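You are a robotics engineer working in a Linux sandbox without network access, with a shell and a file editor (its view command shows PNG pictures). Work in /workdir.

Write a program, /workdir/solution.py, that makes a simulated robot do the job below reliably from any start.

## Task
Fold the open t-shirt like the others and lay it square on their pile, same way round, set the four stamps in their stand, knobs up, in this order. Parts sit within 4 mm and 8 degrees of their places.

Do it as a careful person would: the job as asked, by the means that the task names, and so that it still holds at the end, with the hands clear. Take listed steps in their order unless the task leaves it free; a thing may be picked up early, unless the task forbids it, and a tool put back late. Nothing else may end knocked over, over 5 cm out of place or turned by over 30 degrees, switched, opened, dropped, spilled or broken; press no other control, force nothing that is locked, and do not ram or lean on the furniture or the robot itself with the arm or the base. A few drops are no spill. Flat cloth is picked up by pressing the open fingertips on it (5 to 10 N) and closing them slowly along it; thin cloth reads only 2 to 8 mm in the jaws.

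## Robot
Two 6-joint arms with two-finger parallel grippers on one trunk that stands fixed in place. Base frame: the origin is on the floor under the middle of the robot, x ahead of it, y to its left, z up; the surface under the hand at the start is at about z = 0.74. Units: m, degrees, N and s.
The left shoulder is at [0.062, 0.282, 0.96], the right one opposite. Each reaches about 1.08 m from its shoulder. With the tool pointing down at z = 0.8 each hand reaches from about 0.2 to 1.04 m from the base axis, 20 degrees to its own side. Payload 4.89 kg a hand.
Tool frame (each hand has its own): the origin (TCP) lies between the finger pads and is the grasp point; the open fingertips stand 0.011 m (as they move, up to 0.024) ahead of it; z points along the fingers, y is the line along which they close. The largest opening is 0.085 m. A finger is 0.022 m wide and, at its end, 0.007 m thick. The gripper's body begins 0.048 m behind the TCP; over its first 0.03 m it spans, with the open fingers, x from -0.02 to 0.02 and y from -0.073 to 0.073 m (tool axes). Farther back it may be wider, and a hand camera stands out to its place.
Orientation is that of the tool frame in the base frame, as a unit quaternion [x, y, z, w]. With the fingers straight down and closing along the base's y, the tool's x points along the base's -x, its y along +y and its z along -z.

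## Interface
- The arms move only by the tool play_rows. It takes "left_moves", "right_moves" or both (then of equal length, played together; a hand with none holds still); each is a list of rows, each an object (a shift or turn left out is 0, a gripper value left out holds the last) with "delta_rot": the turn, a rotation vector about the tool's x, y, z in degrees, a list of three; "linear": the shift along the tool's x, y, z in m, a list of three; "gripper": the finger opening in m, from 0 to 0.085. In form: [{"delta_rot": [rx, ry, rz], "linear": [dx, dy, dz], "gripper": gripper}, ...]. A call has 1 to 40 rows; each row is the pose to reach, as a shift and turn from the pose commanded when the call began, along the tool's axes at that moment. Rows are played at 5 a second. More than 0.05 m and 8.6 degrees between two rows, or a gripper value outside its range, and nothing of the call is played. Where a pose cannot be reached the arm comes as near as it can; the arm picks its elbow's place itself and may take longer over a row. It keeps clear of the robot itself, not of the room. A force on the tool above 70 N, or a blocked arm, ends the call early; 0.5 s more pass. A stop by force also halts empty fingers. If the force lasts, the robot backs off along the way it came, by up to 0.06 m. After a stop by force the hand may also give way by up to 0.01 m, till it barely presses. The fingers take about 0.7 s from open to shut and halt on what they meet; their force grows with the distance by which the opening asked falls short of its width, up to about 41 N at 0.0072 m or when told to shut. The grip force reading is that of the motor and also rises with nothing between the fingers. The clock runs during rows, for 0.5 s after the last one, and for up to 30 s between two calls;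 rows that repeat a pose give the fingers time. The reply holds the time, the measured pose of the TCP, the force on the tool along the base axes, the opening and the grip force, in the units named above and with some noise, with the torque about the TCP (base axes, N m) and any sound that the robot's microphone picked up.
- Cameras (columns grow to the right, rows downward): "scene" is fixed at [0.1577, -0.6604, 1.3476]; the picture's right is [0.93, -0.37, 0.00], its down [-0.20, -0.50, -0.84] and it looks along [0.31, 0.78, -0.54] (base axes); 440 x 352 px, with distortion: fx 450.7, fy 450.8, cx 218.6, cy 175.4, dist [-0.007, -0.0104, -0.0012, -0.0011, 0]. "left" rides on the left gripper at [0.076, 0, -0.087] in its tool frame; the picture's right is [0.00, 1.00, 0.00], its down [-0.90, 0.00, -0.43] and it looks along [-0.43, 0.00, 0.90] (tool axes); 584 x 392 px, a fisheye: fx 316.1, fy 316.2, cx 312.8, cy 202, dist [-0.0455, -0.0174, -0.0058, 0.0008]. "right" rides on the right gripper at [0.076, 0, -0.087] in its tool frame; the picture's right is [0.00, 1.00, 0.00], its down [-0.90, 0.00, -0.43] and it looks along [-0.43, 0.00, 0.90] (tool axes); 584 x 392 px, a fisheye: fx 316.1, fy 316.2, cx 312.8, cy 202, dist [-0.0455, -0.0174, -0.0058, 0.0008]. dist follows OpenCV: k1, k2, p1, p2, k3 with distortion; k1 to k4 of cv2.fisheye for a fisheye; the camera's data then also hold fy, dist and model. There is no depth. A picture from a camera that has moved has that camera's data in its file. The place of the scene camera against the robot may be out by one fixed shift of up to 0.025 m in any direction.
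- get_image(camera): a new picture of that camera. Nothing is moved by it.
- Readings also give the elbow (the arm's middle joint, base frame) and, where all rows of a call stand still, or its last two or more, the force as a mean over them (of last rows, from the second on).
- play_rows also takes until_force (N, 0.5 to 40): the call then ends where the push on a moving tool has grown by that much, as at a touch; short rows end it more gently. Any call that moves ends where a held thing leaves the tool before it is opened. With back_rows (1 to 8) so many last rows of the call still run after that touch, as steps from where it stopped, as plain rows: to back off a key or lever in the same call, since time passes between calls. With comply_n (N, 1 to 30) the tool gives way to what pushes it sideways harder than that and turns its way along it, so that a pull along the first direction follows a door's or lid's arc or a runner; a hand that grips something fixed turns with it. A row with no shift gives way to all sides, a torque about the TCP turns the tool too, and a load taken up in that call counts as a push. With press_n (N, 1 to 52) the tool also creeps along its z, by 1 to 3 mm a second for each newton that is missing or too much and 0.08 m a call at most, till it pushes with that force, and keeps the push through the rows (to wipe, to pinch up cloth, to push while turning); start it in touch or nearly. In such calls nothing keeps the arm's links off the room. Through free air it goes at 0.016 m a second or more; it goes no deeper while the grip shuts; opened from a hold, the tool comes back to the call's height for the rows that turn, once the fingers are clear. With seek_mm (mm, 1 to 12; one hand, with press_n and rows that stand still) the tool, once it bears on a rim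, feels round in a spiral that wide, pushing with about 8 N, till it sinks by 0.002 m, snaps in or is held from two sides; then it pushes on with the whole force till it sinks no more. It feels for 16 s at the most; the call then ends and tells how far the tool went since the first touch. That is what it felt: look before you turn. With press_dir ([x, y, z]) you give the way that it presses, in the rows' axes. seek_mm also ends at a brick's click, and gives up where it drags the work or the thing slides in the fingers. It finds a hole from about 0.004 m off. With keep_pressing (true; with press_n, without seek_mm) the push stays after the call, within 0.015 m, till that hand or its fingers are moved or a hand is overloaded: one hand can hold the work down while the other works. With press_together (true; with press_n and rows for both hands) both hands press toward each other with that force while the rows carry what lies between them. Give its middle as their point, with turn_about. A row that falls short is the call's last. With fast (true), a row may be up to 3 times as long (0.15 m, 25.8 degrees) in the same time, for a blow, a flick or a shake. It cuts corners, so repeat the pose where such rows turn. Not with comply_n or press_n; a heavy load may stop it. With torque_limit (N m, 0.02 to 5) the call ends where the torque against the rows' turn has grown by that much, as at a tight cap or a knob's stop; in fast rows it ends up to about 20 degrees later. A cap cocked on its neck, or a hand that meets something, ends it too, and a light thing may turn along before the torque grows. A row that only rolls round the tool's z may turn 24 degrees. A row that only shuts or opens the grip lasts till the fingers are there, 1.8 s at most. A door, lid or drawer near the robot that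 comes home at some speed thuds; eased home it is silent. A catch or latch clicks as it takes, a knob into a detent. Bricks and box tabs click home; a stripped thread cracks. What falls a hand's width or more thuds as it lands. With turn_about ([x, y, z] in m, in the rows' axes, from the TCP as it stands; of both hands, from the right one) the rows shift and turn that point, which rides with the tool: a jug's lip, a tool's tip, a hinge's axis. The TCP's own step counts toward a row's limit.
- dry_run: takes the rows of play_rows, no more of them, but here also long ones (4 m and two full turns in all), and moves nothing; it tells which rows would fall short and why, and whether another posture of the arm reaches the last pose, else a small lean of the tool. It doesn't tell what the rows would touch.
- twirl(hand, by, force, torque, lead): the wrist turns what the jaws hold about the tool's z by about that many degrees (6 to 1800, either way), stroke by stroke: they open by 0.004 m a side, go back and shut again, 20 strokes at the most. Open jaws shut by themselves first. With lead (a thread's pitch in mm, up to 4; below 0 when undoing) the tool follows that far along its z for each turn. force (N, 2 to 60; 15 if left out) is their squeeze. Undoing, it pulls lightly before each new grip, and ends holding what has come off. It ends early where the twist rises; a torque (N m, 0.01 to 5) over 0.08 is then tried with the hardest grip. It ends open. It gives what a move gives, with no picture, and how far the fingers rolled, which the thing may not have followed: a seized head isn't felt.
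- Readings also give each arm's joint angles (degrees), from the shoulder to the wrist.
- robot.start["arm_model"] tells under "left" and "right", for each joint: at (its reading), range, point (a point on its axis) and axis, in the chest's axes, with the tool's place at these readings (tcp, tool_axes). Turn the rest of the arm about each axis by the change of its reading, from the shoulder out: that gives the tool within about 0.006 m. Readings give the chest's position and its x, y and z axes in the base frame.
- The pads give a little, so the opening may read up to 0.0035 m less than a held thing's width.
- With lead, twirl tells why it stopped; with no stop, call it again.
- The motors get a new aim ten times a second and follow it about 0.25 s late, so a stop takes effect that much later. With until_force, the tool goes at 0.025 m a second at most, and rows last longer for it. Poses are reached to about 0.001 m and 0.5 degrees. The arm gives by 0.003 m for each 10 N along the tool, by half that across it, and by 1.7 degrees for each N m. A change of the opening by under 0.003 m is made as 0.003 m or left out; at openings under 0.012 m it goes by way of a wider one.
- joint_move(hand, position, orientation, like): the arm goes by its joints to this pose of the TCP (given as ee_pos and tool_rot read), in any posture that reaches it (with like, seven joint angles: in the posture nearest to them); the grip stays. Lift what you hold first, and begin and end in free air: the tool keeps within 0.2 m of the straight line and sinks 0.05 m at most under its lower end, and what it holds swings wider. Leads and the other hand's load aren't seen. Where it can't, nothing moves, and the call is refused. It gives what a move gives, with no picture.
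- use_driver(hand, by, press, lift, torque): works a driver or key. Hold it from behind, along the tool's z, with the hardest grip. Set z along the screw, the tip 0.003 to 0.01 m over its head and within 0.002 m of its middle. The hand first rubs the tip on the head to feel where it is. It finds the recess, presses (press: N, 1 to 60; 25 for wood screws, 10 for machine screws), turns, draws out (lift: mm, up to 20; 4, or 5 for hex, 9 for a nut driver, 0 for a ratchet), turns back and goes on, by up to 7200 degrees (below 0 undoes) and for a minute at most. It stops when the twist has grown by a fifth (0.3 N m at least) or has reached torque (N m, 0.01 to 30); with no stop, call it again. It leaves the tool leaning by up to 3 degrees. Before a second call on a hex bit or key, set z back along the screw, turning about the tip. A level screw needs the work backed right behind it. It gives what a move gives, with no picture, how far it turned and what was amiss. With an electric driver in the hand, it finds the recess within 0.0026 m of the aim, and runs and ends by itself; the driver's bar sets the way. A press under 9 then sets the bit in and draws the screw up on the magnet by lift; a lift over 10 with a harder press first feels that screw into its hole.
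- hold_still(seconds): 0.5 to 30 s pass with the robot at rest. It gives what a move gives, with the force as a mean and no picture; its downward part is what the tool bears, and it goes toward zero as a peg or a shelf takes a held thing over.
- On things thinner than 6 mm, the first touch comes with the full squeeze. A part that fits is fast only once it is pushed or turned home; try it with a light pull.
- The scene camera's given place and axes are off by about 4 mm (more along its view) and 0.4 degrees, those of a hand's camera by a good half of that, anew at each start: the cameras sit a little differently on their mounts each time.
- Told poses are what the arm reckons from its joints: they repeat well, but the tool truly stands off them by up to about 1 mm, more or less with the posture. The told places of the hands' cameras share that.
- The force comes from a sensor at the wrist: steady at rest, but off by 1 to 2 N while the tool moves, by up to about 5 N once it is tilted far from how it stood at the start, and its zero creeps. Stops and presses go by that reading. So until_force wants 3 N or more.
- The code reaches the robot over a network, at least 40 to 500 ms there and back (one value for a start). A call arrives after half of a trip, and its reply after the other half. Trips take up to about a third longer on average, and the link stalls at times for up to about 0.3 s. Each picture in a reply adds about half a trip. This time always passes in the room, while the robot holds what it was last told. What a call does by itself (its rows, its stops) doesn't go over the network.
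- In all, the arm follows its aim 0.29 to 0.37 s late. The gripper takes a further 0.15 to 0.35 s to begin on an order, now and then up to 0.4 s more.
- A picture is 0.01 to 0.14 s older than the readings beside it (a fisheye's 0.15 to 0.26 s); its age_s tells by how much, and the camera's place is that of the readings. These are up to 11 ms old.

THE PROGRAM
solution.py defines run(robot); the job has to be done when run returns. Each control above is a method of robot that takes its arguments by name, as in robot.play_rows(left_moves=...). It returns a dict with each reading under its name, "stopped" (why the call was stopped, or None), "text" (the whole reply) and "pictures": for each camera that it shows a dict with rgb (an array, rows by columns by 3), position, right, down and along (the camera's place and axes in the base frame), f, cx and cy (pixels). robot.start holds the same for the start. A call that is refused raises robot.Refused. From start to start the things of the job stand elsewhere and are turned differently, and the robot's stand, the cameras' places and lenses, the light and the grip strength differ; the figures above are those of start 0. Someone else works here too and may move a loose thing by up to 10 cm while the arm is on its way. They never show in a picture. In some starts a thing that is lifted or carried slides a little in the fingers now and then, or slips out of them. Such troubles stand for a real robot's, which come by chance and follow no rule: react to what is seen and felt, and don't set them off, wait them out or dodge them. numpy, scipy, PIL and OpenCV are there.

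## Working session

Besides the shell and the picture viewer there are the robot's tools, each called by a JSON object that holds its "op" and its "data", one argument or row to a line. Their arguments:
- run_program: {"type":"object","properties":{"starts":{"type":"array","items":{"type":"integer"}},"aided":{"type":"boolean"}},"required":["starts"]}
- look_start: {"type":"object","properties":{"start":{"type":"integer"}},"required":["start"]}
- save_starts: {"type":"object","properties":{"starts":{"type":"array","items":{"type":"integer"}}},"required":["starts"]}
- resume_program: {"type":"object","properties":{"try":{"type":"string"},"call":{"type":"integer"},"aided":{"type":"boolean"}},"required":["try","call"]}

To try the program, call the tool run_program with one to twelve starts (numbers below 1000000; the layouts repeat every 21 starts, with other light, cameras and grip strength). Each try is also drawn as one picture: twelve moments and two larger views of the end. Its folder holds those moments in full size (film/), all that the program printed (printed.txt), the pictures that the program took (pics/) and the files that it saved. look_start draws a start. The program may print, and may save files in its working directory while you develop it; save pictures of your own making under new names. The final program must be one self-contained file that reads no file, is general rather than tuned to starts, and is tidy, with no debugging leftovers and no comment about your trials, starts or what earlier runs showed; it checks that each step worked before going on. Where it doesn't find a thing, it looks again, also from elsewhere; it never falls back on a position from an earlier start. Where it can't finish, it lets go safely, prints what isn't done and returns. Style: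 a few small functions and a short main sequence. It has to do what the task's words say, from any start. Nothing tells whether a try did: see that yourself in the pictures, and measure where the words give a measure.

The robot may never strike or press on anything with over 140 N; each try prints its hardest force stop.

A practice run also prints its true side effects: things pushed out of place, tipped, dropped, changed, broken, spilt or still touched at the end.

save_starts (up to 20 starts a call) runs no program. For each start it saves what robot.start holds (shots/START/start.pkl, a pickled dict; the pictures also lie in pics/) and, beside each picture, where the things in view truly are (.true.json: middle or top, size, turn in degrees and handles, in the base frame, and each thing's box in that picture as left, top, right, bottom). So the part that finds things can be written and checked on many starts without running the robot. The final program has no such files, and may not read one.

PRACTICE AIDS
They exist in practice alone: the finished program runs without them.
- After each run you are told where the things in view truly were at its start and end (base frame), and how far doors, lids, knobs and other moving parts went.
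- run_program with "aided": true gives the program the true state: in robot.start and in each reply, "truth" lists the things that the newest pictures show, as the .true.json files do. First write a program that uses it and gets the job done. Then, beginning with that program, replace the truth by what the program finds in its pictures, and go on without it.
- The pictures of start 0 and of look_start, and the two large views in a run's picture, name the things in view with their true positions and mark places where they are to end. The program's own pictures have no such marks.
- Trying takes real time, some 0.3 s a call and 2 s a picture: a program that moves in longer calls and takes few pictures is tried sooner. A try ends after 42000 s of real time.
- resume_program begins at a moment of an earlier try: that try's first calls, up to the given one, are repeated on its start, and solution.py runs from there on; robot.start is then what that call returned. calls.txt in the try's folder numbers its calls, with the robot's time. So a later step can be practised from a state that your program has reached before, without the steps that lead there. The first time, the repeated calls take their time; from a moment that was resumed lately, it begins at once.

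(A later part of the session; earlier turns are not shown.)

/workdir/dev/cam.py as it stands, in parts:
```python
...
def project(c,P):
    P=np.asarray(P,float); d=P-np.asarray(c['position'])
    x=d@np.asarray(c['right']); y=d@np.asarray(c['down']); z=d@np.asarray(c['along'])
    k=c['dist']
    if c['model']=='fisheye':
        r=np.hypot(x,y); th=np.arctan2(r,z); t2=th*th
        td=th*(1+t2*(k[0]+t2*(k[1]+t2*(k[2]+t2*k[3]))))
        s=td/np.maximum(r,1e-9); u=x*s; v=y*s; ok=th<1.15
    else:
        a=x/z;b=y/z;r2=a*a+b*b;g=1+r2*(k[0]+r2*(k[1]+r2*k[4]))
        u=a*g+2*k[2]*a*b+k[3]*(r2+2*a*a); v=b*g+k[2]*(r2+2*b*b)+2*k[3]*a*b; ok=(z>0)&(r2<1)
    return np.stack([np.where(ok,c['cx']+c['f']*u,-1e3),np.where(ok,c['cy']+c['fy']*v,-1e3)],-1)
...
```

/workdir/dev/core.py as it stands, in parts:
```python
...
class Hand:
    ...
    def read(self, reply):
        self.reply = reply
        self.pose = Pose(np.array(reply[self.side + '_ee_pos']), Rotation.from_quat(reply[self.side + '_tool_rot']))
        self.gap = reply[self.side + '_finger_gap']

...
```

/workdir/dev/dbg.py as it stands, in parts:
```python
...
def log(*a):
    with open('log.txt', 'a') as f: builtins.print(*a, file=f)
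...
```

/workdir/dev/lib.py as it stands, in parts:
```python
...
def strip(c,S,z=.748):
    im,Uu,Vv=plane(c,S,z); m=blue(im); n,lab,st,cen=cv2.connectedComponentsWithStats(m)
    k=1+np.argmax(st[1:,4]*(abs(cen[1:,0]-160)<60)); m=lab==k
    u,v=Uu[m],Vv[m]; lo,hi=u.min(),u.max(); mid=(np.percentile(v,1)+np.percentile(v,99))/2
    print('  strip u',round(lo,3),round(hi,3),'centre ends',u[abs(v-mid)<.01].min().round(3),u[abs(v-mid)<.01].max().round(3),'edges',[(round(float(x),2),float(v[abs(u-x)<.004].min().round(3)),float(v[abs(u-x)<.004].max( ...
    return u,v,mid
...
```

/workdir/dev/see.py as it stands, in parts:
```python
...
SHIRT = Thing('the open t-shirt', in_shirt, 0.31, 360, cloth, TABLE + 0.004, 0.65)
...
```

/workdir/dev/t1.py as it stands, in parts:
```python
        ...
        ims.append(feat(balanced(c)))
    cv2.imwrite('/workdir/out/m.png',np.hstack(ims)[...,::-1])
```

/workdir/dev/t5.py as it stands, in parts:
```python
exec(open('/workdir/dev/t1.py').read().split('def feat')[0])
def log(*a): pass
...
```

{"op": "run_program", "data": {
  "starts": [3,9,14,17,1,5,2,4,0,8,11,18],
  "aided": true
}}

```text
start 3: the program ran to its end; ended at 218 s after 168 calls; force stops 0; side effects: none; picture: runs/014_start3/film.png
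truly, at the start (base frame, m): blue t-shirt middle [0.744, 0.25, 0.742], its own corners (two of the hem, then the upper outer ends) [[0.966, 0.428, 0.742], [0.984, 0.096, 0.742], [0.642, -0.008, 0.743], [0.616, 0.496, 0.743]], the middle of its top edge [0.541, 0.239, 0.742], 100% lying open; round stamp middle [0.789, 0.005, 0.763], turned -69.0 degrees; round stamp middle [0.901, -0.16, 0.763], turned -62.0 degrees; round stamp middle [0.863, 0.042, 0.763], turned -89.0 degrees; round stamp middle [0.83, -0.077, 0.763], turned 30.0 degrees; stamp stand middle [0.685, -0.15, 0.749], turned 90.0 degrees; napkin middle [0.37, 0.26, 0.741], its own corners [[0.206, 0.127, 0.741], [0.502, 0.097, 0.742], [0.528, 0.392, 0.741], [0.242, 0.422, 0.741]], 99% lying open; hexagonal resist block middle [0.5, 0.545, 0.758], turned -73.0 degrees; blue indigo pot middle [0.425, 0.545, 0.766], turned -90.0 degrees; kit case middle [0.395, -0.11, 0.757], turned -90.0 degrees; triangular resist block middle [0.356, 0.547, 0.758], turned -73.0 degrees
truly, at the end (base frame, m): blue t-shirt middle [0.784, 0.685, 0.8], its own corners (two of the hem, then the upper outer ends) [[0.743, 0.621, 0.785], [0.706, 0.732, 0.784], [0.657, 0.698, 0.763], [0.749, 0.623, 0.803]], the middle of its top edge [0.702, 0.692, 0.783], 28% lying open; round stamp middle [0.789, 0.005, 0.763], turned -69.0 degrees; round stamp middle [0.901, -0.16, 0.763], turned -62.0 degrees; round stamp middle [0.863, 0.042, 0.763], turned -89.0 degrees; round stamp middle [0.83, -0.077, 0.763], turned 30.0 degrees; folded blue t-shirt middle [0.791, 0.684, 0.771], turned 107.0 degrees; folded blue t-shirt middle [0.793, 0.676, 0.75], turned 104.0 degrees; hexagonal resist block middle [0.5, 0.545, 0.758],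 turned -73.0 degrees; square resist block middle [0.462, 0.625, 0.758], turned -73.0 degrees; blue indigo pot middle [0.425, 0.545, 0.766], turned -90.0 degrees

start 9: the program ran to its end; ended at 184 s after 150 calls; force stops 0; side effects: none; picture: runs/014_start9/film.png
truly, at the start (base frame, m): blue t-shirt middle [0.744, 0.25, 0.742], its own corners (two of the hem, then the upper outer ends) [[0.966, 0.428, 0.742], [0.984, 0.096, 0.742], [0.642, -0.008, 0.743], [0.616, 0.496, 0.743]], the middle of its top edge [0.541, 0.239, 0.742], 100% lying open; round stamp middle [0.874, 0.031, 0.763], turned -140.0 degrees; round stamp middle [0.849, -0.147, 0.763], turned 6.0 degrees; round stamp middle [0.84, -0.058, 0.763], turned 106.0 degrees; round stamp middle [0.955, -0.162, 0.763], turned -105.0 degrees; kit case middle [0.395, -0.11, 0.757], turned -90.0 degrees; stamp stand middle [0.685, -0.15, 0.749], turned 90.0 degrees; hexagonal resist block middle [0.5, 0.545, 0.758], turned -73.0 degrees; blue indigo pot middle [0.425, 0.545, 0.766], turned -90.0 degrees; folded blue t-shirt middle [0.776, 0.655, 0.771], turned 98.0 degrees
truly, at the end (base frame, m): blue t-shirt middle [0.712, 0.607, 0.792], its own corners (two of the hem, then the upper outer ends) [[0.723, 0.705, 0.783], [0.777, 0.652, 0.819], [0.714, 0.51, 0.773], [0.689, 0.532, 0.741]], the middle of its top edge [0.622, 0.506, 0.742], 26% lying open; round stamp middle [0.874, 0.031, 0.763], turned -140.0 degrees; round stamp middle [0.849, -0.147, 0.763], turned 6.0 degrees; round stamp middle [0.84, -0.058, 0.763], turned 106.0 degrees; round stamp middle [0.955, -0.162, 0.763], turned -105.0 degrees; folded blue t-shirt middle [0.776, 0.655, 0.771], turned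 98.0 degrees; folded blue t-shirt middle [0.776, 0.647, 0.75], turned 95.0 degrees; hexagonal resist block middle [0.5, 0.545, 0.758], turned -73.0 degrees; square resist block middle [0.462, 0.625, 0.758], turned -73.0 degrees; blue indigo pot middle [0.425, 0.545, 0.766], turned -90.0 degrees

start 14: the program ran to its end; ended at 211 s after 153 calls; force stops 0; side effects: none; picture: runs/014_start14/film.png
truly, at the start (base frame, m): blue t-shirt middle [0.744, 0.25, 0.742], its own corners (two of the hem, then the upper outer ends) [[0.966, 0.428, 0.742], [0.984, 0.096, 0.742], [0.642, -0.008, 0.743], [0.616, 0.496, 0.743]], the middle of its top edge [0.541, 0.239, 0.742], 100% lying open; round stamp middle [0.831, 0.015, 0.763], turned 92.0 degrees; round stamp middle [0.949, -0.202, 0.763], turned -81.0 degrees; round stamp middle [0.773, -0.263, 0.763], turned 153.0 degrees; round stamp middle [0.817, -0.178, 0.763], turned -119.0 degrees; kit case middle [0.395, -0.11, 0.757], turned -90.0 degrees; napkin middle [0.37, 0.26, 0.741], its own corners [[0.206, 0.127, 0.741], [0.502, 0.097, 0.742], [0.528, 0.392, 0.741], [0.242, 0.422, 0.741]], 99% lying open; stamp stand middle [0.685, -0.15, 0.749], turned 90.0 degrees
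truly, at the end (base frame, m): blue t-shirt middle [0.745, 0.669, 0.796], its own corners (two of the hem, then the upper outer ends) [[0.715, 0.622, 0.79], [0.699, 0.691, 0.783], [0.612, 0.647, 0.765], [0.711, 0.541, 0.741]], the middle of its top edge [0.652, 0.626, 0.779], 31% lying open; round stamp middle [0.831, 0.015, 0.763], turned 92.0 degrees; round stamp middle [0.949, -0.202, 0.763], turned -81.0 degrees; round stamp middle [0.773, -0.263, 0.763], turned 153.0 degrees; round stamp middle [0.817, -0.178, 0.763], turned -119.0 degrees; folded blue t-shirt middle [0.759, 0.678, 0.771], turned 112.0 degrees; folded blue t-shirt middle [0.761, 0.675, 0.75], turned 110.0 degrees; hexagonal resist block middle [0.5, 0.545, 0.758], turned -73.0 degrees; square resist block middle [0.462, 0.625, 0.758], turned -73.0 degrees; blue indigo pot middle [0.425, 0.545, 0.766], turned -90.0 degrees

start 17: the program ran to its end; ended at 257 s after 168 calls; force stops 0; side effects: none; picture: runs/014_start17/film.png
truly, at the start (base frame, m): blue t-shirt middle [0.744, 0.25, 0.742], its own corners (two of the hem, then the upper outer ends) [[0.966, 0.428, 0.742], [0.984, 0.096, 0.742], [0.642, -0.008, 0.743], [0.616, 0.496, 0.743]], the middle of its top edge [0.541, 0.239, 0.742], 100% lying open; round stamp middle [0.871, -0.106, 0.763], turned 81.0 degrees; round stamp middle [0.946, -0.071, 0.763], turned -66.0 degrees; round stamp middle [0.923, -0.187, 0.763], turned -144.0 degrees; round stamp middle [0.842, -0.003, 0.763], turned 104.0 degrees; kit case middle [0.395, -0.11, 0.757], turned -90.0 degrees; stamp stand middle [0.685, -0.15, 0.749], turned 90.0 degrees; hexagonal resist block middle [0.5, 0.545, 0.758], turned -73.0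 degrees; blue indigo pot middle [0.425, 0.545, 0.766], turned -90.0 degrees; napkin middle [0.37, 0.26, 0.741], its own corners [[0.206, 0.127, 0.741], [0.502, 0.097, 0.742], [0.528, 0.392, 0.741], [0.242, 0.422, 0.741]], 99% lying open; folded blue t-shirt middle [0.776, 0.65, 0.771], turned 77.0 degrees; folded blue t-shirt middle [0.778, 0.648, 0.75], turned 74.0 degrees; square resist block middle [0.462, 0.625, 0.758], turned -73.0 degrees; triangular resist block middle [0.356, 0.547, 0.758], turned -73.0 degrees
truly, at the end (base frame, m): blue t-shirt middle [0.797, 0.652, 0.799], its own corners (two of the hem, then the upper outer ends) [[0.721, 0.653, 0.784], [0.734, 0.726, 0.783], [0.832, 0.677, 0.786], [0.648, 0.606, 0.778]], the middle of its top edge [0.716, 0.655, 0.806], 29% lying open; round stamp middle [0.871, -0.106, 0.763], turned 81.0 degrees; round stamp middle [0.946, -0.071, 0.763], turned -66.0 degrees; round stamp middle [0.923, -0.187, 0.763], turned -144.0 degrees; round stamp middle [0.842, -0.003, 0.763], turned 104.0 degrees; folded blue t-shirt middle [0.776, 0.65, 0.771], turned 77.0 degrees; folded blue t-shirt middle [0.778, 0.648, 0.75], turned 74.0 degrees; hexagonal resist block middle [0.5, 0.545, 0.758], turned -73.0 degrees; blue indigo pot middle [0.425, 0.545, 0.766], turned -90.0 degrees; square resist block middle [0.462, 0.625, 0.758], turned -73.0 degrees; red madder pot middle [0.387, 0.625, 0.766], turned -90.0 degrees; triangular resist block middle [0.356, 0.547, 0.758], turned -73.0 degrees; napkin middle [0.37, 0.26, 0.741], its own corners [[0.206, 0.127, 0.741], [0.502, 0.097, 0.742], [0.528, 0.392, 0.741], [0.242, 0.422, 0.741]], 99% lying open

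start 1: the program ran to its end; ended at 184 s after 153 calls; force stops 0; side effects: none; picture: runs/014_start1/film.png
truly, at the start (base frame, m): blue t-shirt middle [0.744, 0.2, 0.742], its own corners (two of the hem, then the upper outer ends) [[0.966, 0.378, 0.742], [0.984, 0.046, 0.742], [0.642, -0.058, 0.743], [0.616, 0.446, 0.743]], the middle of its top edge [0.541, 0.189, 0.742], 100% lying open; round stamp middle [0.914, -0.312, 0.763], turned 148.0 degrees; round stamp middle [0.873, -0.218, 0.763], turned 143.0 degrees; round stamp middle [0.855, -0.135, 0.763], turned 81.0 degrees; round stamp middle [0.78, -0.216, 0.763], turned -12.0 degrees; napkin middle [0.37, 0.21, 0.741], its own corners [[0.206, 0.077, 0.741], [0.502, 0.047, 0.742], [0.528, 0.342, 0.741], [0.242, 0.372, 0.741]], 99% lying open; stamp stand middle [0.685, -0.2, 0.749], turned 90.0 degrees; kit case middle [0.395, -0.16, 0.757], turned -90.0 degrees
truly, at the end (base frame, m): blue t-shirt middle [0.747, 0.632, 0.799], its own corners (two of the hem, then the upper outer ends) [[0.7, 0.619, 0.783], [0.66, 0.694, 0.785], [0.611, 0.659, 0.761], [0.689, 0.514, 0.747]], the middle of its top edge [0.681, 0.668, 0.792], 30% lying open; round stamp middle [0.914, -0.312, 0.763], turned 148.0 degrees; round stamp middle [0.873, -0.218, 0.763], turned 143.0 degrees; round stamp middle [0.855, -0.135, 0.763], turned 81.0 degrees; round stamp middle [0.78, -0.216, 0.763], turned -12.0 degrees; folded blue t-shirt middle [0.746, 0.638, 0.771], turned 108.0 degrees; folded blue t-shirt middle [0.748, 0.631, 0.75], turned 105.0 degrees; hexagonal resist block middle [0.5, 0.495, 0.758], turned -73.0 degrees; square resist block middle [0.462, 0.575, 0.758], turned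 -73.0 degrees; blue indigo pot middle [0.425, 0.495, 0.766], turned -90.0 degrees

start 5: the program ran to its end; ended at 228 s after 153 calls; force stops 0; side effects: none; picture: runs/014_start5/film.png
truly, at the start (base frame, m): blue t-shirt middle [0.744, 0.2, 0.742], its own corners (two of the hem, then the upper outer ends) [[0.966, 0.378, 0.742], [0.984, 0.046, 0.742], [0.642, -0.058, 0.743], [0.616, 0.446, 0.743]], the middle of its top edge [0.541, 0.189, 0.742], 100% lying open; round stamp middle [0.837, -0.062, 0.763], turned 48.0 degrees; round stamp middle [0.89, -0.214, 0.763], turned 178.0 degrees; round stamp middle [0.901, -0.299, 0.763], turned -14.0 degrees; round stamp middle [0.958, -0.092, 0.763], turned -167.0 degrees; stamp stand middle [0.685, -0.2, 0.749], turned 90.0 degrees; kit case middle [0.395, -0.16, 0.757], turned -90.0 degrees; napkin middle [0.37, 0.21, 0.741], its own corners [[0.206, 0.077, 0.741], [0.502, 0.047, 0.742], [0.528, 0.342, 0.741], [0.242, 0.372, 0.741]], 99% lying open; hexagonal resist block middle [0.5, 0.495, 0.758], turned -73.0 degrees; blue indigo pot middle [0.425, 0.495, 0.766], turned -90.0 degrees
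truly, at the end (base frame, m): blue t-shirt middle [0.763, 0.587, 0.798], its own corners (two of the hem, then the upper outer ends) [[0.713, 0.599, 0.783], [0.738, 0.649, 0.783], [0.679, 0.698, 0.774], [0.663, 0.508, 0.741]], the middle of its top edge [0.705, 0.609, 0.786], 29% lying open; round stamp middle [0.837, -0.062, 0.763], turned 48.0 degrees; round stamp middle [0.89, -0.214, 0.763], turned 178.0 degrees; round stamp middle [0.901, -0.299, 0.763], turned -14.0 degrees; round stamp middle [0.958, -0.092, 0.763], turned -167.0 degrees; folded blue t-shirt middle [0.773, 0.59, 0.771], turned 75.0 degrees; folded blue t-shirt middle [0.775, 0.587, 0.75], turned 72.0 degrees; hexagonal resist block middle [0.5, 0.495, 0.758], turned -73.0 degrees; blue indigo pot middle [0.425, 0.495, 0.766], turned -90.0 degrees; square resist block middle [0.462, 0.575, 0.758], turned -73.0 degrees; red madder pot middle [0.387, 0.575, 0.766], turned -90.0 degrees; triangular resist block middle [0.356, 0.497, 0.758], turned -73.0 degrees; napkin middle [0.37, 0.21, 0.741], its own corners [[0.206, 0.077, 0.741], [0.502, 0.047, 0.742], [0.528, 0.342, 0.741], [0.242, 0.372, 0.741]], 99% lying open

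start 2: the program ran to its end; ended at 241 s after 189 calls; force stops 0; side effects: none; picture: runs/014_start2/film.png
truly, at the start (base frame, m): blue t-shirt middle [0.744, 0.15, 0.742], its own corners (two of the hem, then the upper outer ends) [[0.966, 0.328, 0.742], [0.984, -0.004, 0.742], [0.642, -0.108, 0.743], [0.616, 0.396, 0.743]], the middle of its top edge [0.541, 0.139, 0.742], 100% lying open; round stamp middle [0.922, -0.083, 0.763], turned -154.0 degrees; round stamp middle [0.78, -0.139, 0.763], turned 20.0 degrees; round stamp middle [0.857, -0.17, 0.763], turned -144.0 degrees; round stamp middle [0.873, -0.365, 0.763], turned 126.0 degrees; napkin middle [0.37, 0.16, 0.741], its own corners [[0.206, 0.027, 0.741], [0.502, -0.003, 0.742], [0.528, 0.292, 0.741], [0.242, 0.322, 0.741]], 99% lying open; kit case middle [0.395, -0.21, 0.757], turned -90.0 degrees; stamp stand middle [0.685, -0.25, 0.749], turned 90.0 degrees; hexagonal resist block middle [0.5, 0.445, 0.758], turned -73.0 degrees; blue indigo pot middle [0.425, 0.445, 0.766], turned -90.0 degrees
truly, at the end (base frame, m): blue t-shirt middle [0.733, 0.529, 0.794], its own corners (two of the hem, then the upper outer ends) [[0.747, 0.437, 0.824], [0.67, 0.503, 0.783], [0.671, 0.628, 0.741], [0.662, 0.561, 0.783]], the middle of its top edge [0.634, 0.591, 0.759], 28% lying open; round stamp middle [0.922, -0.083, 0.763], turned -154.0 degrees; round stamp middle [0.78, -0.139, 0.763], turned 20.0 degrees; round stamp middle [0.857, -0.17, 0.763], turned -144.0 degrees; round stamp middle [0.873, -0.365, 0.763], turned 126.0 degrees; folded blue t-shirt middle [0.739, 0.531, 0.771], turned 77.0 degrees; folded blue t-shirt middle [0.741, 0.53, 0.75], turned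 75.0 degrees; hexagonal resist block middle [0.5, 0.445, 0.758], turned -73.0 degrees; blue indigo pot middle [0.425, 0.445, 0.766], turned -90.0 degrees; square resist block middle [0.462, 0.525, 0.758], turned -73.0 degrees; napkin middle [0.37, 0.16, 0.741], its own corners [[0.206, 0.027, 0.741], [0.502, -0.003, 0.742], [0.528, 0.292, 0.741], [0.242, 0.322, 0.741]], 99% lying open; triangular resist block middle [0.356, 0.447, 0.758], turned -73.0 degrees; red madder pot middle [0.387, 0.525, 0.766], turned -90.0 degrees; kit case middle [0.395, -0.21, 0.757], turned -90.0 degrees; purple logwood pot middle [0.312, 0.525, 0.766], turned -90.0 degrees

start 4: the program ran to its end; ended at 232 s after 180 calls; force stops 0; side effects: none; picture: runs/014_start4/film.png
truly, at the start (base frame, m): blue t-shirt middle [0.744, 0.1, 0.742], its own corners (two of the hem, then the upper outer ends) [[0.966, 0.278, 0.742], [0.984, -0.054, 0.742], [0.642, -0.158, 0.743], [0.616, 0.346, 0.743]], the middle of its top edge [0.541, 0.089, 0.742], 100% lying open; round stamp middle [0.825, -0.194, 0.763], turned -135.0 degrees; round stamp middle [0.903, -0.417, 0.763], turned 20.0 degrees; round stamp middle [0.921, -0.295, 0.763], turned 89.0 degrees; round stamp middle [0.758, -0.325, 0.763], turned 95.0 degrees; stamp stand middle [0.685, -0.3, 0.749], turned 90.0 degrees; kit case middle [0.395, -0.26, 0.757], turned -90.0 degrees; napkin middle [0.37, 0.11, 0.741], its own corners [[0.206, -0.023, 0.741], [0.502, -0.053, 0.742], [0.528, 0.242, 0.741], [0.242, 0.272, 0.741]], 99% lying open
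truly, at the end (base frame, m): blue t-shirt middle [0.82, 0.495, 0.802], its own corners (two of the hem, then the upper outer ends) [[0.794, 0.475, 0.793], [0.731, 0.439, 0.793], [0.836, 0.492, 0.812], [0.775, 0.447, 0.791]], the middle of its top edge [0.716, 0.481, 0.784], 23% lying open; round stamp middle [0.825, -0.194, 0.763], turned -135.0 degrees; round stamp middle [0.903, -0.417, 0.763], turned 20.0 degrees; round stamp middle [0.921, -0.295, 0.763], turned 89.0 degrees; round stamp middle [0.758, -0.325, 0.763], turned 95.0 degrees; folded blue t-shirt middle [0.771, 0.498, 0.771], turned 106.0 degrees; folded blue t-shirt middle [0.772, 0.49, 0.75], turned 104.0 degrees; hexagonal resist block middle [0.5, 0.395, 0.758], turned -73.0 degrees; kit case middle [0.395, -0.26, 0.757], turned -90.0 degrees; square resist block middle [0.462, 0.475, 0.758], turned -73.0 degrees; blue indigo pot middle [0.425, 0.395, 0.766], turned -90.0 degrees

start 0: the program ran to its end; ended at 188 s after 136 calls; force stops 0; side effects: none; picture: runs/014_start0/film.png
truly, at the start (base frame, m): blue t-shirt middle [0.506, -0.25, 0.742], its own corners (two of the hem, then the upper outer ends) [[0.283, -0.428, 0.742], [0.266, -0.096, 0.742], [0.608, 0.008, 0.743], [0.634, -0.496, 0.743]], the middle of its top edge [0.709, -0.239, 0.742], 100% lying open; round stamp middle [0.33, 0.109, 0.763], turned 72.0 degrees; round stamp middle [0.319, 0.242, 0.763], turned 2.0 degrees; round stamp middle [0.407, -0.052, 0.763], turned -17.0 degrees; round stamp middle [0.457, 0.216, 0.763], turned 17.0 degrees; stamp stand middle [0.565, 0.15, 0.749], turned -90.0 degrees; kit case middle [0.855, 0.11, 0.757], turned 90.0 degrees; napkin middle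 [0.88, -0.26, 0.741], its own corners [[1.044, -0.128, 0.741], [0.748, -0.097, 0.742], [0.722, -0.392, 0.741], [1.008, -0.422, 0.741]], 99% lying open; hexagonal resist block middle [0.75, -0.545, 0.758], turned 107.0 degrees
truly, at the end (base frame, m): blue t-shirt middle [0.482, -0.635, 0.796], its own corners (two of the hem, then the upper outer ends) [[0.358, -0.658, 0.752], [0.51, -0.708, 0.783], [0.604, -0.711, 0.779], [0.62, -0.559, 0.776]], the middle of its top edge [0.575, -0.622, 0.784], 32% lying open; round stamp middle [0.33, 0.109, 0.763], turned 72.0 degrees; round stamp middle [0.319, 0.242, 0.763], turned 2.0 degrees; round stamp middle [0.407, -0.052, 0.763], turned -17.0 degrees; round stamp middle [0.457, 0.216, 0.763], turned 17.0 degrees; folded blue t-shirt middle [0.501, -0.628, 0.771], turned -98.0 degrees; folded blue t-shirt middle [0.494, -0.63, 0.75], turned -101.0 degrees; hexagonal resist block middle [0.75, -0.545, 0.758], turned 107.0 degrees; blue indigo pot middle [0.825, -0.545, 0.766], turned 90.0 degrees; square resist block middle [0.788, -0.625, 0.758], turned 107.0 degrees; napkin middle [0.88, -0.26, 0.741], its own corners [[1.044, -0.128, 0.741], [0.748, -0.097, 0.742], [0.722, -0.392, 0.741], [1.008, -0.422, 0.741]], 99% lying open; red madder pot middle [0.863, -0.625, 0.766], turned 90.0 degrees; triangular resist block middle [0.893, -0.547, 0.758], turned 107.0 degrees

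start 8: the program ran to its end; ended at 214 s after 140 calls; force stops 0; side effects: none; picture: runs/014_start8/film.png
truly, at the start (base frame, m): blue t-shirt middle [0.506, -0.25, 0.742], its own corners (two of the hem, then the upper outer ends) [[0.283, -0.428, 0.742], [0.266, -0.096, 0.742], [0.608, 0.008, 0.743], [0.634, -0.496, 0.743]], the middle of its top edge [0.709, -0.239, 0.742], 100% lying open; round stamp middle [0.372, 0.023, 0.763], turned 159.0 degrees; round stamp middle [0.34, 0.112, 0.763], turned -35.0 degrees; round stamp middle [0.453, 0.128, 0.763], turned 5.0 degrees; round stamp middle [0.429, 0.231, 0.763], turned -81.0 degrees; stamp stand middle [0.565, 0.15, 0.749], turned -90.0 degrees; napkin middle [0.88, -0.26, 0.741], its own corners [[1.044, -0.128, 0.741], [0.748, -0.097, 0.742], [0.722, -0.392, 0.741], [1.008, -0.422, 0.741]], 99% lying open; kit case middle [0.855, 0.11, 0.757], turned 90.0 degrees; hexagonal resist block middle [0.75, -0.545, 0.758], turned 107.0 degrees
truly, at the end (base frame, m): blue t-shirt middle [0.504, -0.547, 0.78], its own corners (two of the hem, then the upper outer ends) [[0.344, -0.623, 0.799], [0.467, -0.648, 0.794], [0.529, -0.469, 0.751], [0.593, -0.558, 0.759]], the middle of its top edge [0.636, -0.463, 0.742], 34% lying open; round stamp middle [0.372, 0.023, 0.763], turned 159.0 degrees; round stamp middle [0.34, 0.112, 0.763], turned -35.0 degrees; round stamp middle [0.453, 0.128, 0.763], turned 5.0 degrees; round stamp middle [0.429, 0.231, 0.763], turned -81.0 degrees; folded blue t-shirt middle [0.437, -0.609, 0.771], turned -80.0 degrees; folded blue t-shirt middle [0.437, -0.6, 0.75], turned -83.0 degrees; hexagonal resist block middle [0.75, -0.545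, 0.758], turned 107.0 degrees

start 11: the program ran to its end; ended at 230 s after 149 calls; force stops 0; side effects: none; picture: runs/014_start11/film.png
truly, at the start (base frame, m): blue t-shirt middle [0.506, -0.25, 0.742], its own corners (two of the hem, then the upper outer ends) [[0.283, -0.428, 0.742], [0.266, -0.096, 0.742], [0.608, 0.008, 0.743], [0.634, -0.496, 0.743]], the middle of its top edge [0.709, -0.239, 0.742], 100% lying open; round stamp middle [0.33, 0.267, 0.763], turned 78.0 degrees; round stamp middle [0.392, 0.081, 0.763], turned 101.0 degrees; round stamp middle [0.371, 0.16, 0.763], turned -15.0 degrees; round stamp middle [0.44, 0.239, 0.763], turned -103.0 degrees; stamp stand middle [0.565, 0.15, 0.749], turned -90.0 degrees; kit case middle [0.855, 0.11, 0.757], turned 90.0 degrees
truly, at the end (base frame, m): blue t-shirt middle [0.6, -0.578, 0.78], its own corners (two of the hem, then the upper outer ends) [[0.398, -0.606, 0.791], [0.682, -0.609, 0.798], [0.61, -0.521, 0.75], [0.682, -0.584, 0.76]], the middle of its top edge [0.704, -0.476, 0.742], 30% lying open; round stamp middle [0.33, 0.267, 0.763], turned 78.0 degrees; round stamp middle [0.392, 0.081, 0.763], turned 101.0 degrees; round stamp middle [0.371, 0.16, 0.763], turned -15.0 degrees; round stamp middle [0.44, 0.239, 0.763], turned -103.0 degrees; hexagonal resist block middle [0.75, -0.545, 0.758], turned 107.0 degrees; folded blue t-shirt middle [0.524, -0.636, 0.771], turned -109.0 degrees; folded blue t-shirt middle [0.522, -0.631, 0.75], turned -111.0 degrees; blue indigo pot middle [0.825, -0.545, 0.766], turned 90.0 degrees; square resist block middle [0.788, -0.625, 0.758], turned 107.0 degrees; triangular resist block middle [0.893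, -0.547, 0.758], turned 107.0 degrees; red madder pot middle [0.863, -0.625, 0.766], turned 90.0 degrees; napkin middle [0.88, -0.26, 0.741], its own corners [[1.044, -0.128, 0.741], [0.748, -0.097, 0.742], [0.722, -0.392, 0.741], [1.008, -0.422, 0.741]], 99% lying open; purple logwood pot middle [0.938, -0.625, 0.766], turned 90.0 degrees; yellow weld pot middle [0.975, -0.545, 0.766], turned 90.0 degrees

start 18: the program ran to its end; ended at 28 s after 30 calls; force stops 0; side effects: none; picture: runs/014_start18/film.png
truly, at the start (base frame, m): blue t-shirt middle [0.806, -0.25, 0.742], its own corners (two of the hem, then the upper outer ends) [[0.583, -0.428, 0.742], [0.566, -0.096, 0.742], [0.908, 0.008, 0.743], [0.934, -0.496, 0.743]], the middle of its top edge [1.009, -0.239, 0.742], 100% lying open; round stamp middle [0.771, 0.147, 0.763], turned -76.0 degrees; round stamp middle [0.657, 0.232, 0.763], turned -23.0 degrees; round stamp middle [0.722, 0.048, 0.763], turned -4.0 degrees; round stamp middle [0.6, 0.093, 0.763], turned -89.0 degrees
truly, at the end (base frame, m): blue t-shirt middle [0.806, -0.25, 0.742], its own corners (two of the hem, then the upper outer ends) [[0.583, -0.428, 0.742], [0.566, -0.096, 0.742], [0.908, 0.008, 0.743], [0.934, -0.496, 0.743]], the middle of its top edge [1.009, -0.239, 0.742], 100% lying open; round stamp middle [0.771, 0.147, 0.763], turned -76.0 degrees; round stamp middle [0.657, 0.232, 0.763], turned -23.0 degrees; round stamp middle [0.722, 0.048, 0.763], turned -4.0 degrees; round stamp middle [0.6, 0.093, 0.763], turned -89.0 degrees; stamp stand middle [0.865, 0.15, 0.749], turned -90.0 degrees; kit case middle [1.155, 0.11, 0.757], turned 90.0 degrees; napkin middle [1.18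, -0.26, 0.741], its own corners [[1.344, -0.128, 0.741], [1.048, -0.097, 0.742], [1.022, -0.392, 0.741], [1.308, -0.423, 0.741]], 99% lying open
EXC
```

```bash
cd /workdir; tail -n 12 runs/014_start18/log.txt | cut -c1-300; cat dev/cam.py; cat > dev/stages.py <<'E'
# stages.py batch starts... : ortho views of strip (2 looks), packet, hang, end (true pile drawn), side
import sys,glob,cv2,numpy as np,pickle
sys.path.insert(0,'/workdir/dev'); from cam import *
def view(c,o,head,hu,hv,z,res):
    a=np.radians(head); U=np.array([np.cos(a),np.sin(a)]); Vv=np.array([-U[1],U[0]])
    us=np.arange(-hu,hu,res); vs=np.arange(hv,-hv,-res)
    P=o+us[None,:,None]*U+vs[:,None,None]*Vv; P=np.dstack([P,np.full(P.shape[:2],z)])
    r=P-c['position']; x,y,d=(r@np.array(c[k]) for k in('right','down','along')); off=np.hypot(x,y)+1e-9; an=np.arctan2(off,d)
    s=an*np.polyval([*c['dist'][::-1],1],an**2)/off
    return cv2.remap(c['rgb'],(c['cx']+c['f']*x*s).astype('f4'),(c['cy']+c['fy']*y*s).astype('f4'),cv2.INTER_LINEAR)
def L(f): return pickle.load(open(f,'rb'))
def gam(im): return (255*(im/255.)**.8).astype(np.uint8)
import re
rows=[]; res=.0012; Hh=int(np.ceil(.3/res))
def fit(im,w=None):
    s=Hh/im.shape[0]; im=cv2.resize(im,(w or int(im.shape[1]*s),Hh),interpolation=cv2.INTER_AREA); return im
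def grid(im,hu,vs=(),us=()):
    for v in vs: y=int((.15-v)/res); im[y,::4]=(255,255,0)
    for u in us: x=int((hu+u)/res); im[::4,x]=(255,255,0)
    return im
for s in sys.argv[2:]:
    d=f'/workdir/runs/{sys.argv[1]}_start{s}'; lg=open(d+'/log.txt').read()
    m=re.search(r'^SHIRT \[\s*(\S+)\s+(\S+)\s*\] (\S+)',lg,re.M) or re.search(r'sighting the open t-shirt \[.*?\] \S+ \[\s*(\S+)\s+(\S+)\s*\] (\S+)',lg)
    o=np.array([float(m[1]),float(m[2].strip(']'))]); head=float(m[3]); a=np.radians(head); U=np.array([np.cos(a),np.sin(a)])
    F=lambda t:sorted(glob.glob(f'{d}/snap*_{t}.pkl'))
    blank=lambda w:np.zeros((Hh,w,3),np.uint8); r=[]
    st=F('strip')
    if len(st)>1:
        A,B=(view(L(f)[0],o,head,.26,.15,.748,res) for f in st[:2]); k=A.shape[1]//2; A[:,:k]=B[:,:k]; r.append(fit(grid(gam(A),.26,(-.0945,.0945),(-.22,0)),433))
    else: r.append(blank(433))
    pk=F('packet'); r.append(fit(grid(gam(view(L(pk[0])[0],o+.1*U,head,.17,.15,.755,res)),.17,(-.0945,.0945),(-.1,)),283) if pk else blank(283))
    h=F('hang'); r.append(fit(gam(L(h[-1])[0]['rgb']),372) if h else blank(372))
    e=F('end')
    if e:
        c,tr=L(e[-1]); p=[t for t in tr or [] if t['name']=='folded blue t-shirt']
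        if p: p=max(p,key=lambda t:t['centre'][2]); po,ph=np.array(p['centre'][:2]),p['yaw']+90
        else: m=re.search(r'^pile \[\s*(\S+)\s+(\S+)\s*\] (\S+)',lg,re.M); po,ph=np.array([float(m[1]),float(m[2])]),float(m[3])
        if np.cos(np.radians(ph-head))<0: ph+=180
        r.append(fit(grid(gam(view(c,po,ph,.17,.15,.797,res)),.17,(-.0945,.0945),(-.1145,.1145)),283))
    else: r.append(blank(283))
    sd=F('side'); r.append(fit(gam(L(sd[-1])[0]['rgb'][::-1,::-1][40:300,100:490]),375) if sd else blank(375))
    im=np.hstack(r); cv2.putText(im,s,(4,18),0,.6,(255,0,0),2); rows.append(im)
cv2.imwrite('/workdir/out/m.png',np.vstack(rows)[...,::-1])
E
python3 dev/stages.py 014 3 9 14 17 1 5; cp out/m.png out/m1.png; python3 dev/stages.py 014 2 4 0 8 11
```

```text
    if pinch(hand, shirt.at(cuff + (-0.019, -0.026 * side)), shirt.heading - 60 * side, 25, 0.03):
       ~~~~~^^^^^^^^^^^^^^^^^^^^^^^^^^^^^^^^^^^^^^^^^^^^^^^^^^^^^^^^^^^^^^^^^^^^^^^^^^^^^^^^^^^^^
  File "solution.py", line 382, in pinch
    hand.travel(shifted(pose, 0.02 * UP))
    ~~~~~~~~~~~^^^^^^^^^^^^^^^^^^^^^^^^^^
  File "solution.py", line 163, in travel
    self.go([start, Pose((start.pos + end.pos) / 2, middle.rot, pose.grip), end, pose])
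    ~~~~~~~^^^^^^^^^^^^^^^^^^^^^^^^^^^^^^^^^^^^^^^^^^^^^^^^^^^^^^^^^^^^^^^^^^^^^^^^^^^^
  File "solution.py", line 143, in go
    raise Trouble(f"the {self.side} hand did not get through: {self.reply['stopped']}")
<run_path>.Trouble: the right hand did not get through: None

import numpy as np, cv2
def project(c,P):
    P=np.asarray(P,float); d=P-np.asarray(c['position'])
    x=d@np.asarray(c['right']); y=d@np.asarray(c['down']); z=d@np.asarray(c['along'])
    k=c['dist']
    if c['model']=='fisheye':
        r=np.hypot(x,y); th=np.arctan2(r,z); t2=th*th
        td=th*(1+t2*(k[0]+t2*(k[1]+t2*(k[2]+t2*k[3]))))
        s=td/np.maximum(r,1e-9); u=x*s; v=y*s; ok=th<1.15
    else:
        a=x/z;b=y/z;r2=a*a+b*b;g=1+r2*(k[0]+r2*(k[1]+r2*k[4]))
        u=a*g+2*k[2]*a*b+k[3]*(r2+2*a*a); v=b*g+k[2]*(r2+2*b*b)+2*k[3]*a*b; ok=(z>0)&(r2<1)
    return np.stack([np.where(ok,c['cx']+c['f']*u,-1e3),np.where(ok,c['cy']+c['fy']*v,-1e3)],-1)
def ortho(c,x0,x1,y0,y1,z=.742,res=.002):
    # picture: up = +x, left = +y
    xs=np.arange(x1,x0,-res); ys=np.arange(y1,y0,-res)
    X,Y=np.meshgrid(xs,ys,indexing='ij')
    uv=project(c,np.stack([X,Y,np.full_like(X,z)],-1)).astype(np.float32)
    return cv2.remap(c['rgb'],uv[...,0],uv[...,1],cv2.INTER_CUBIC)
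```

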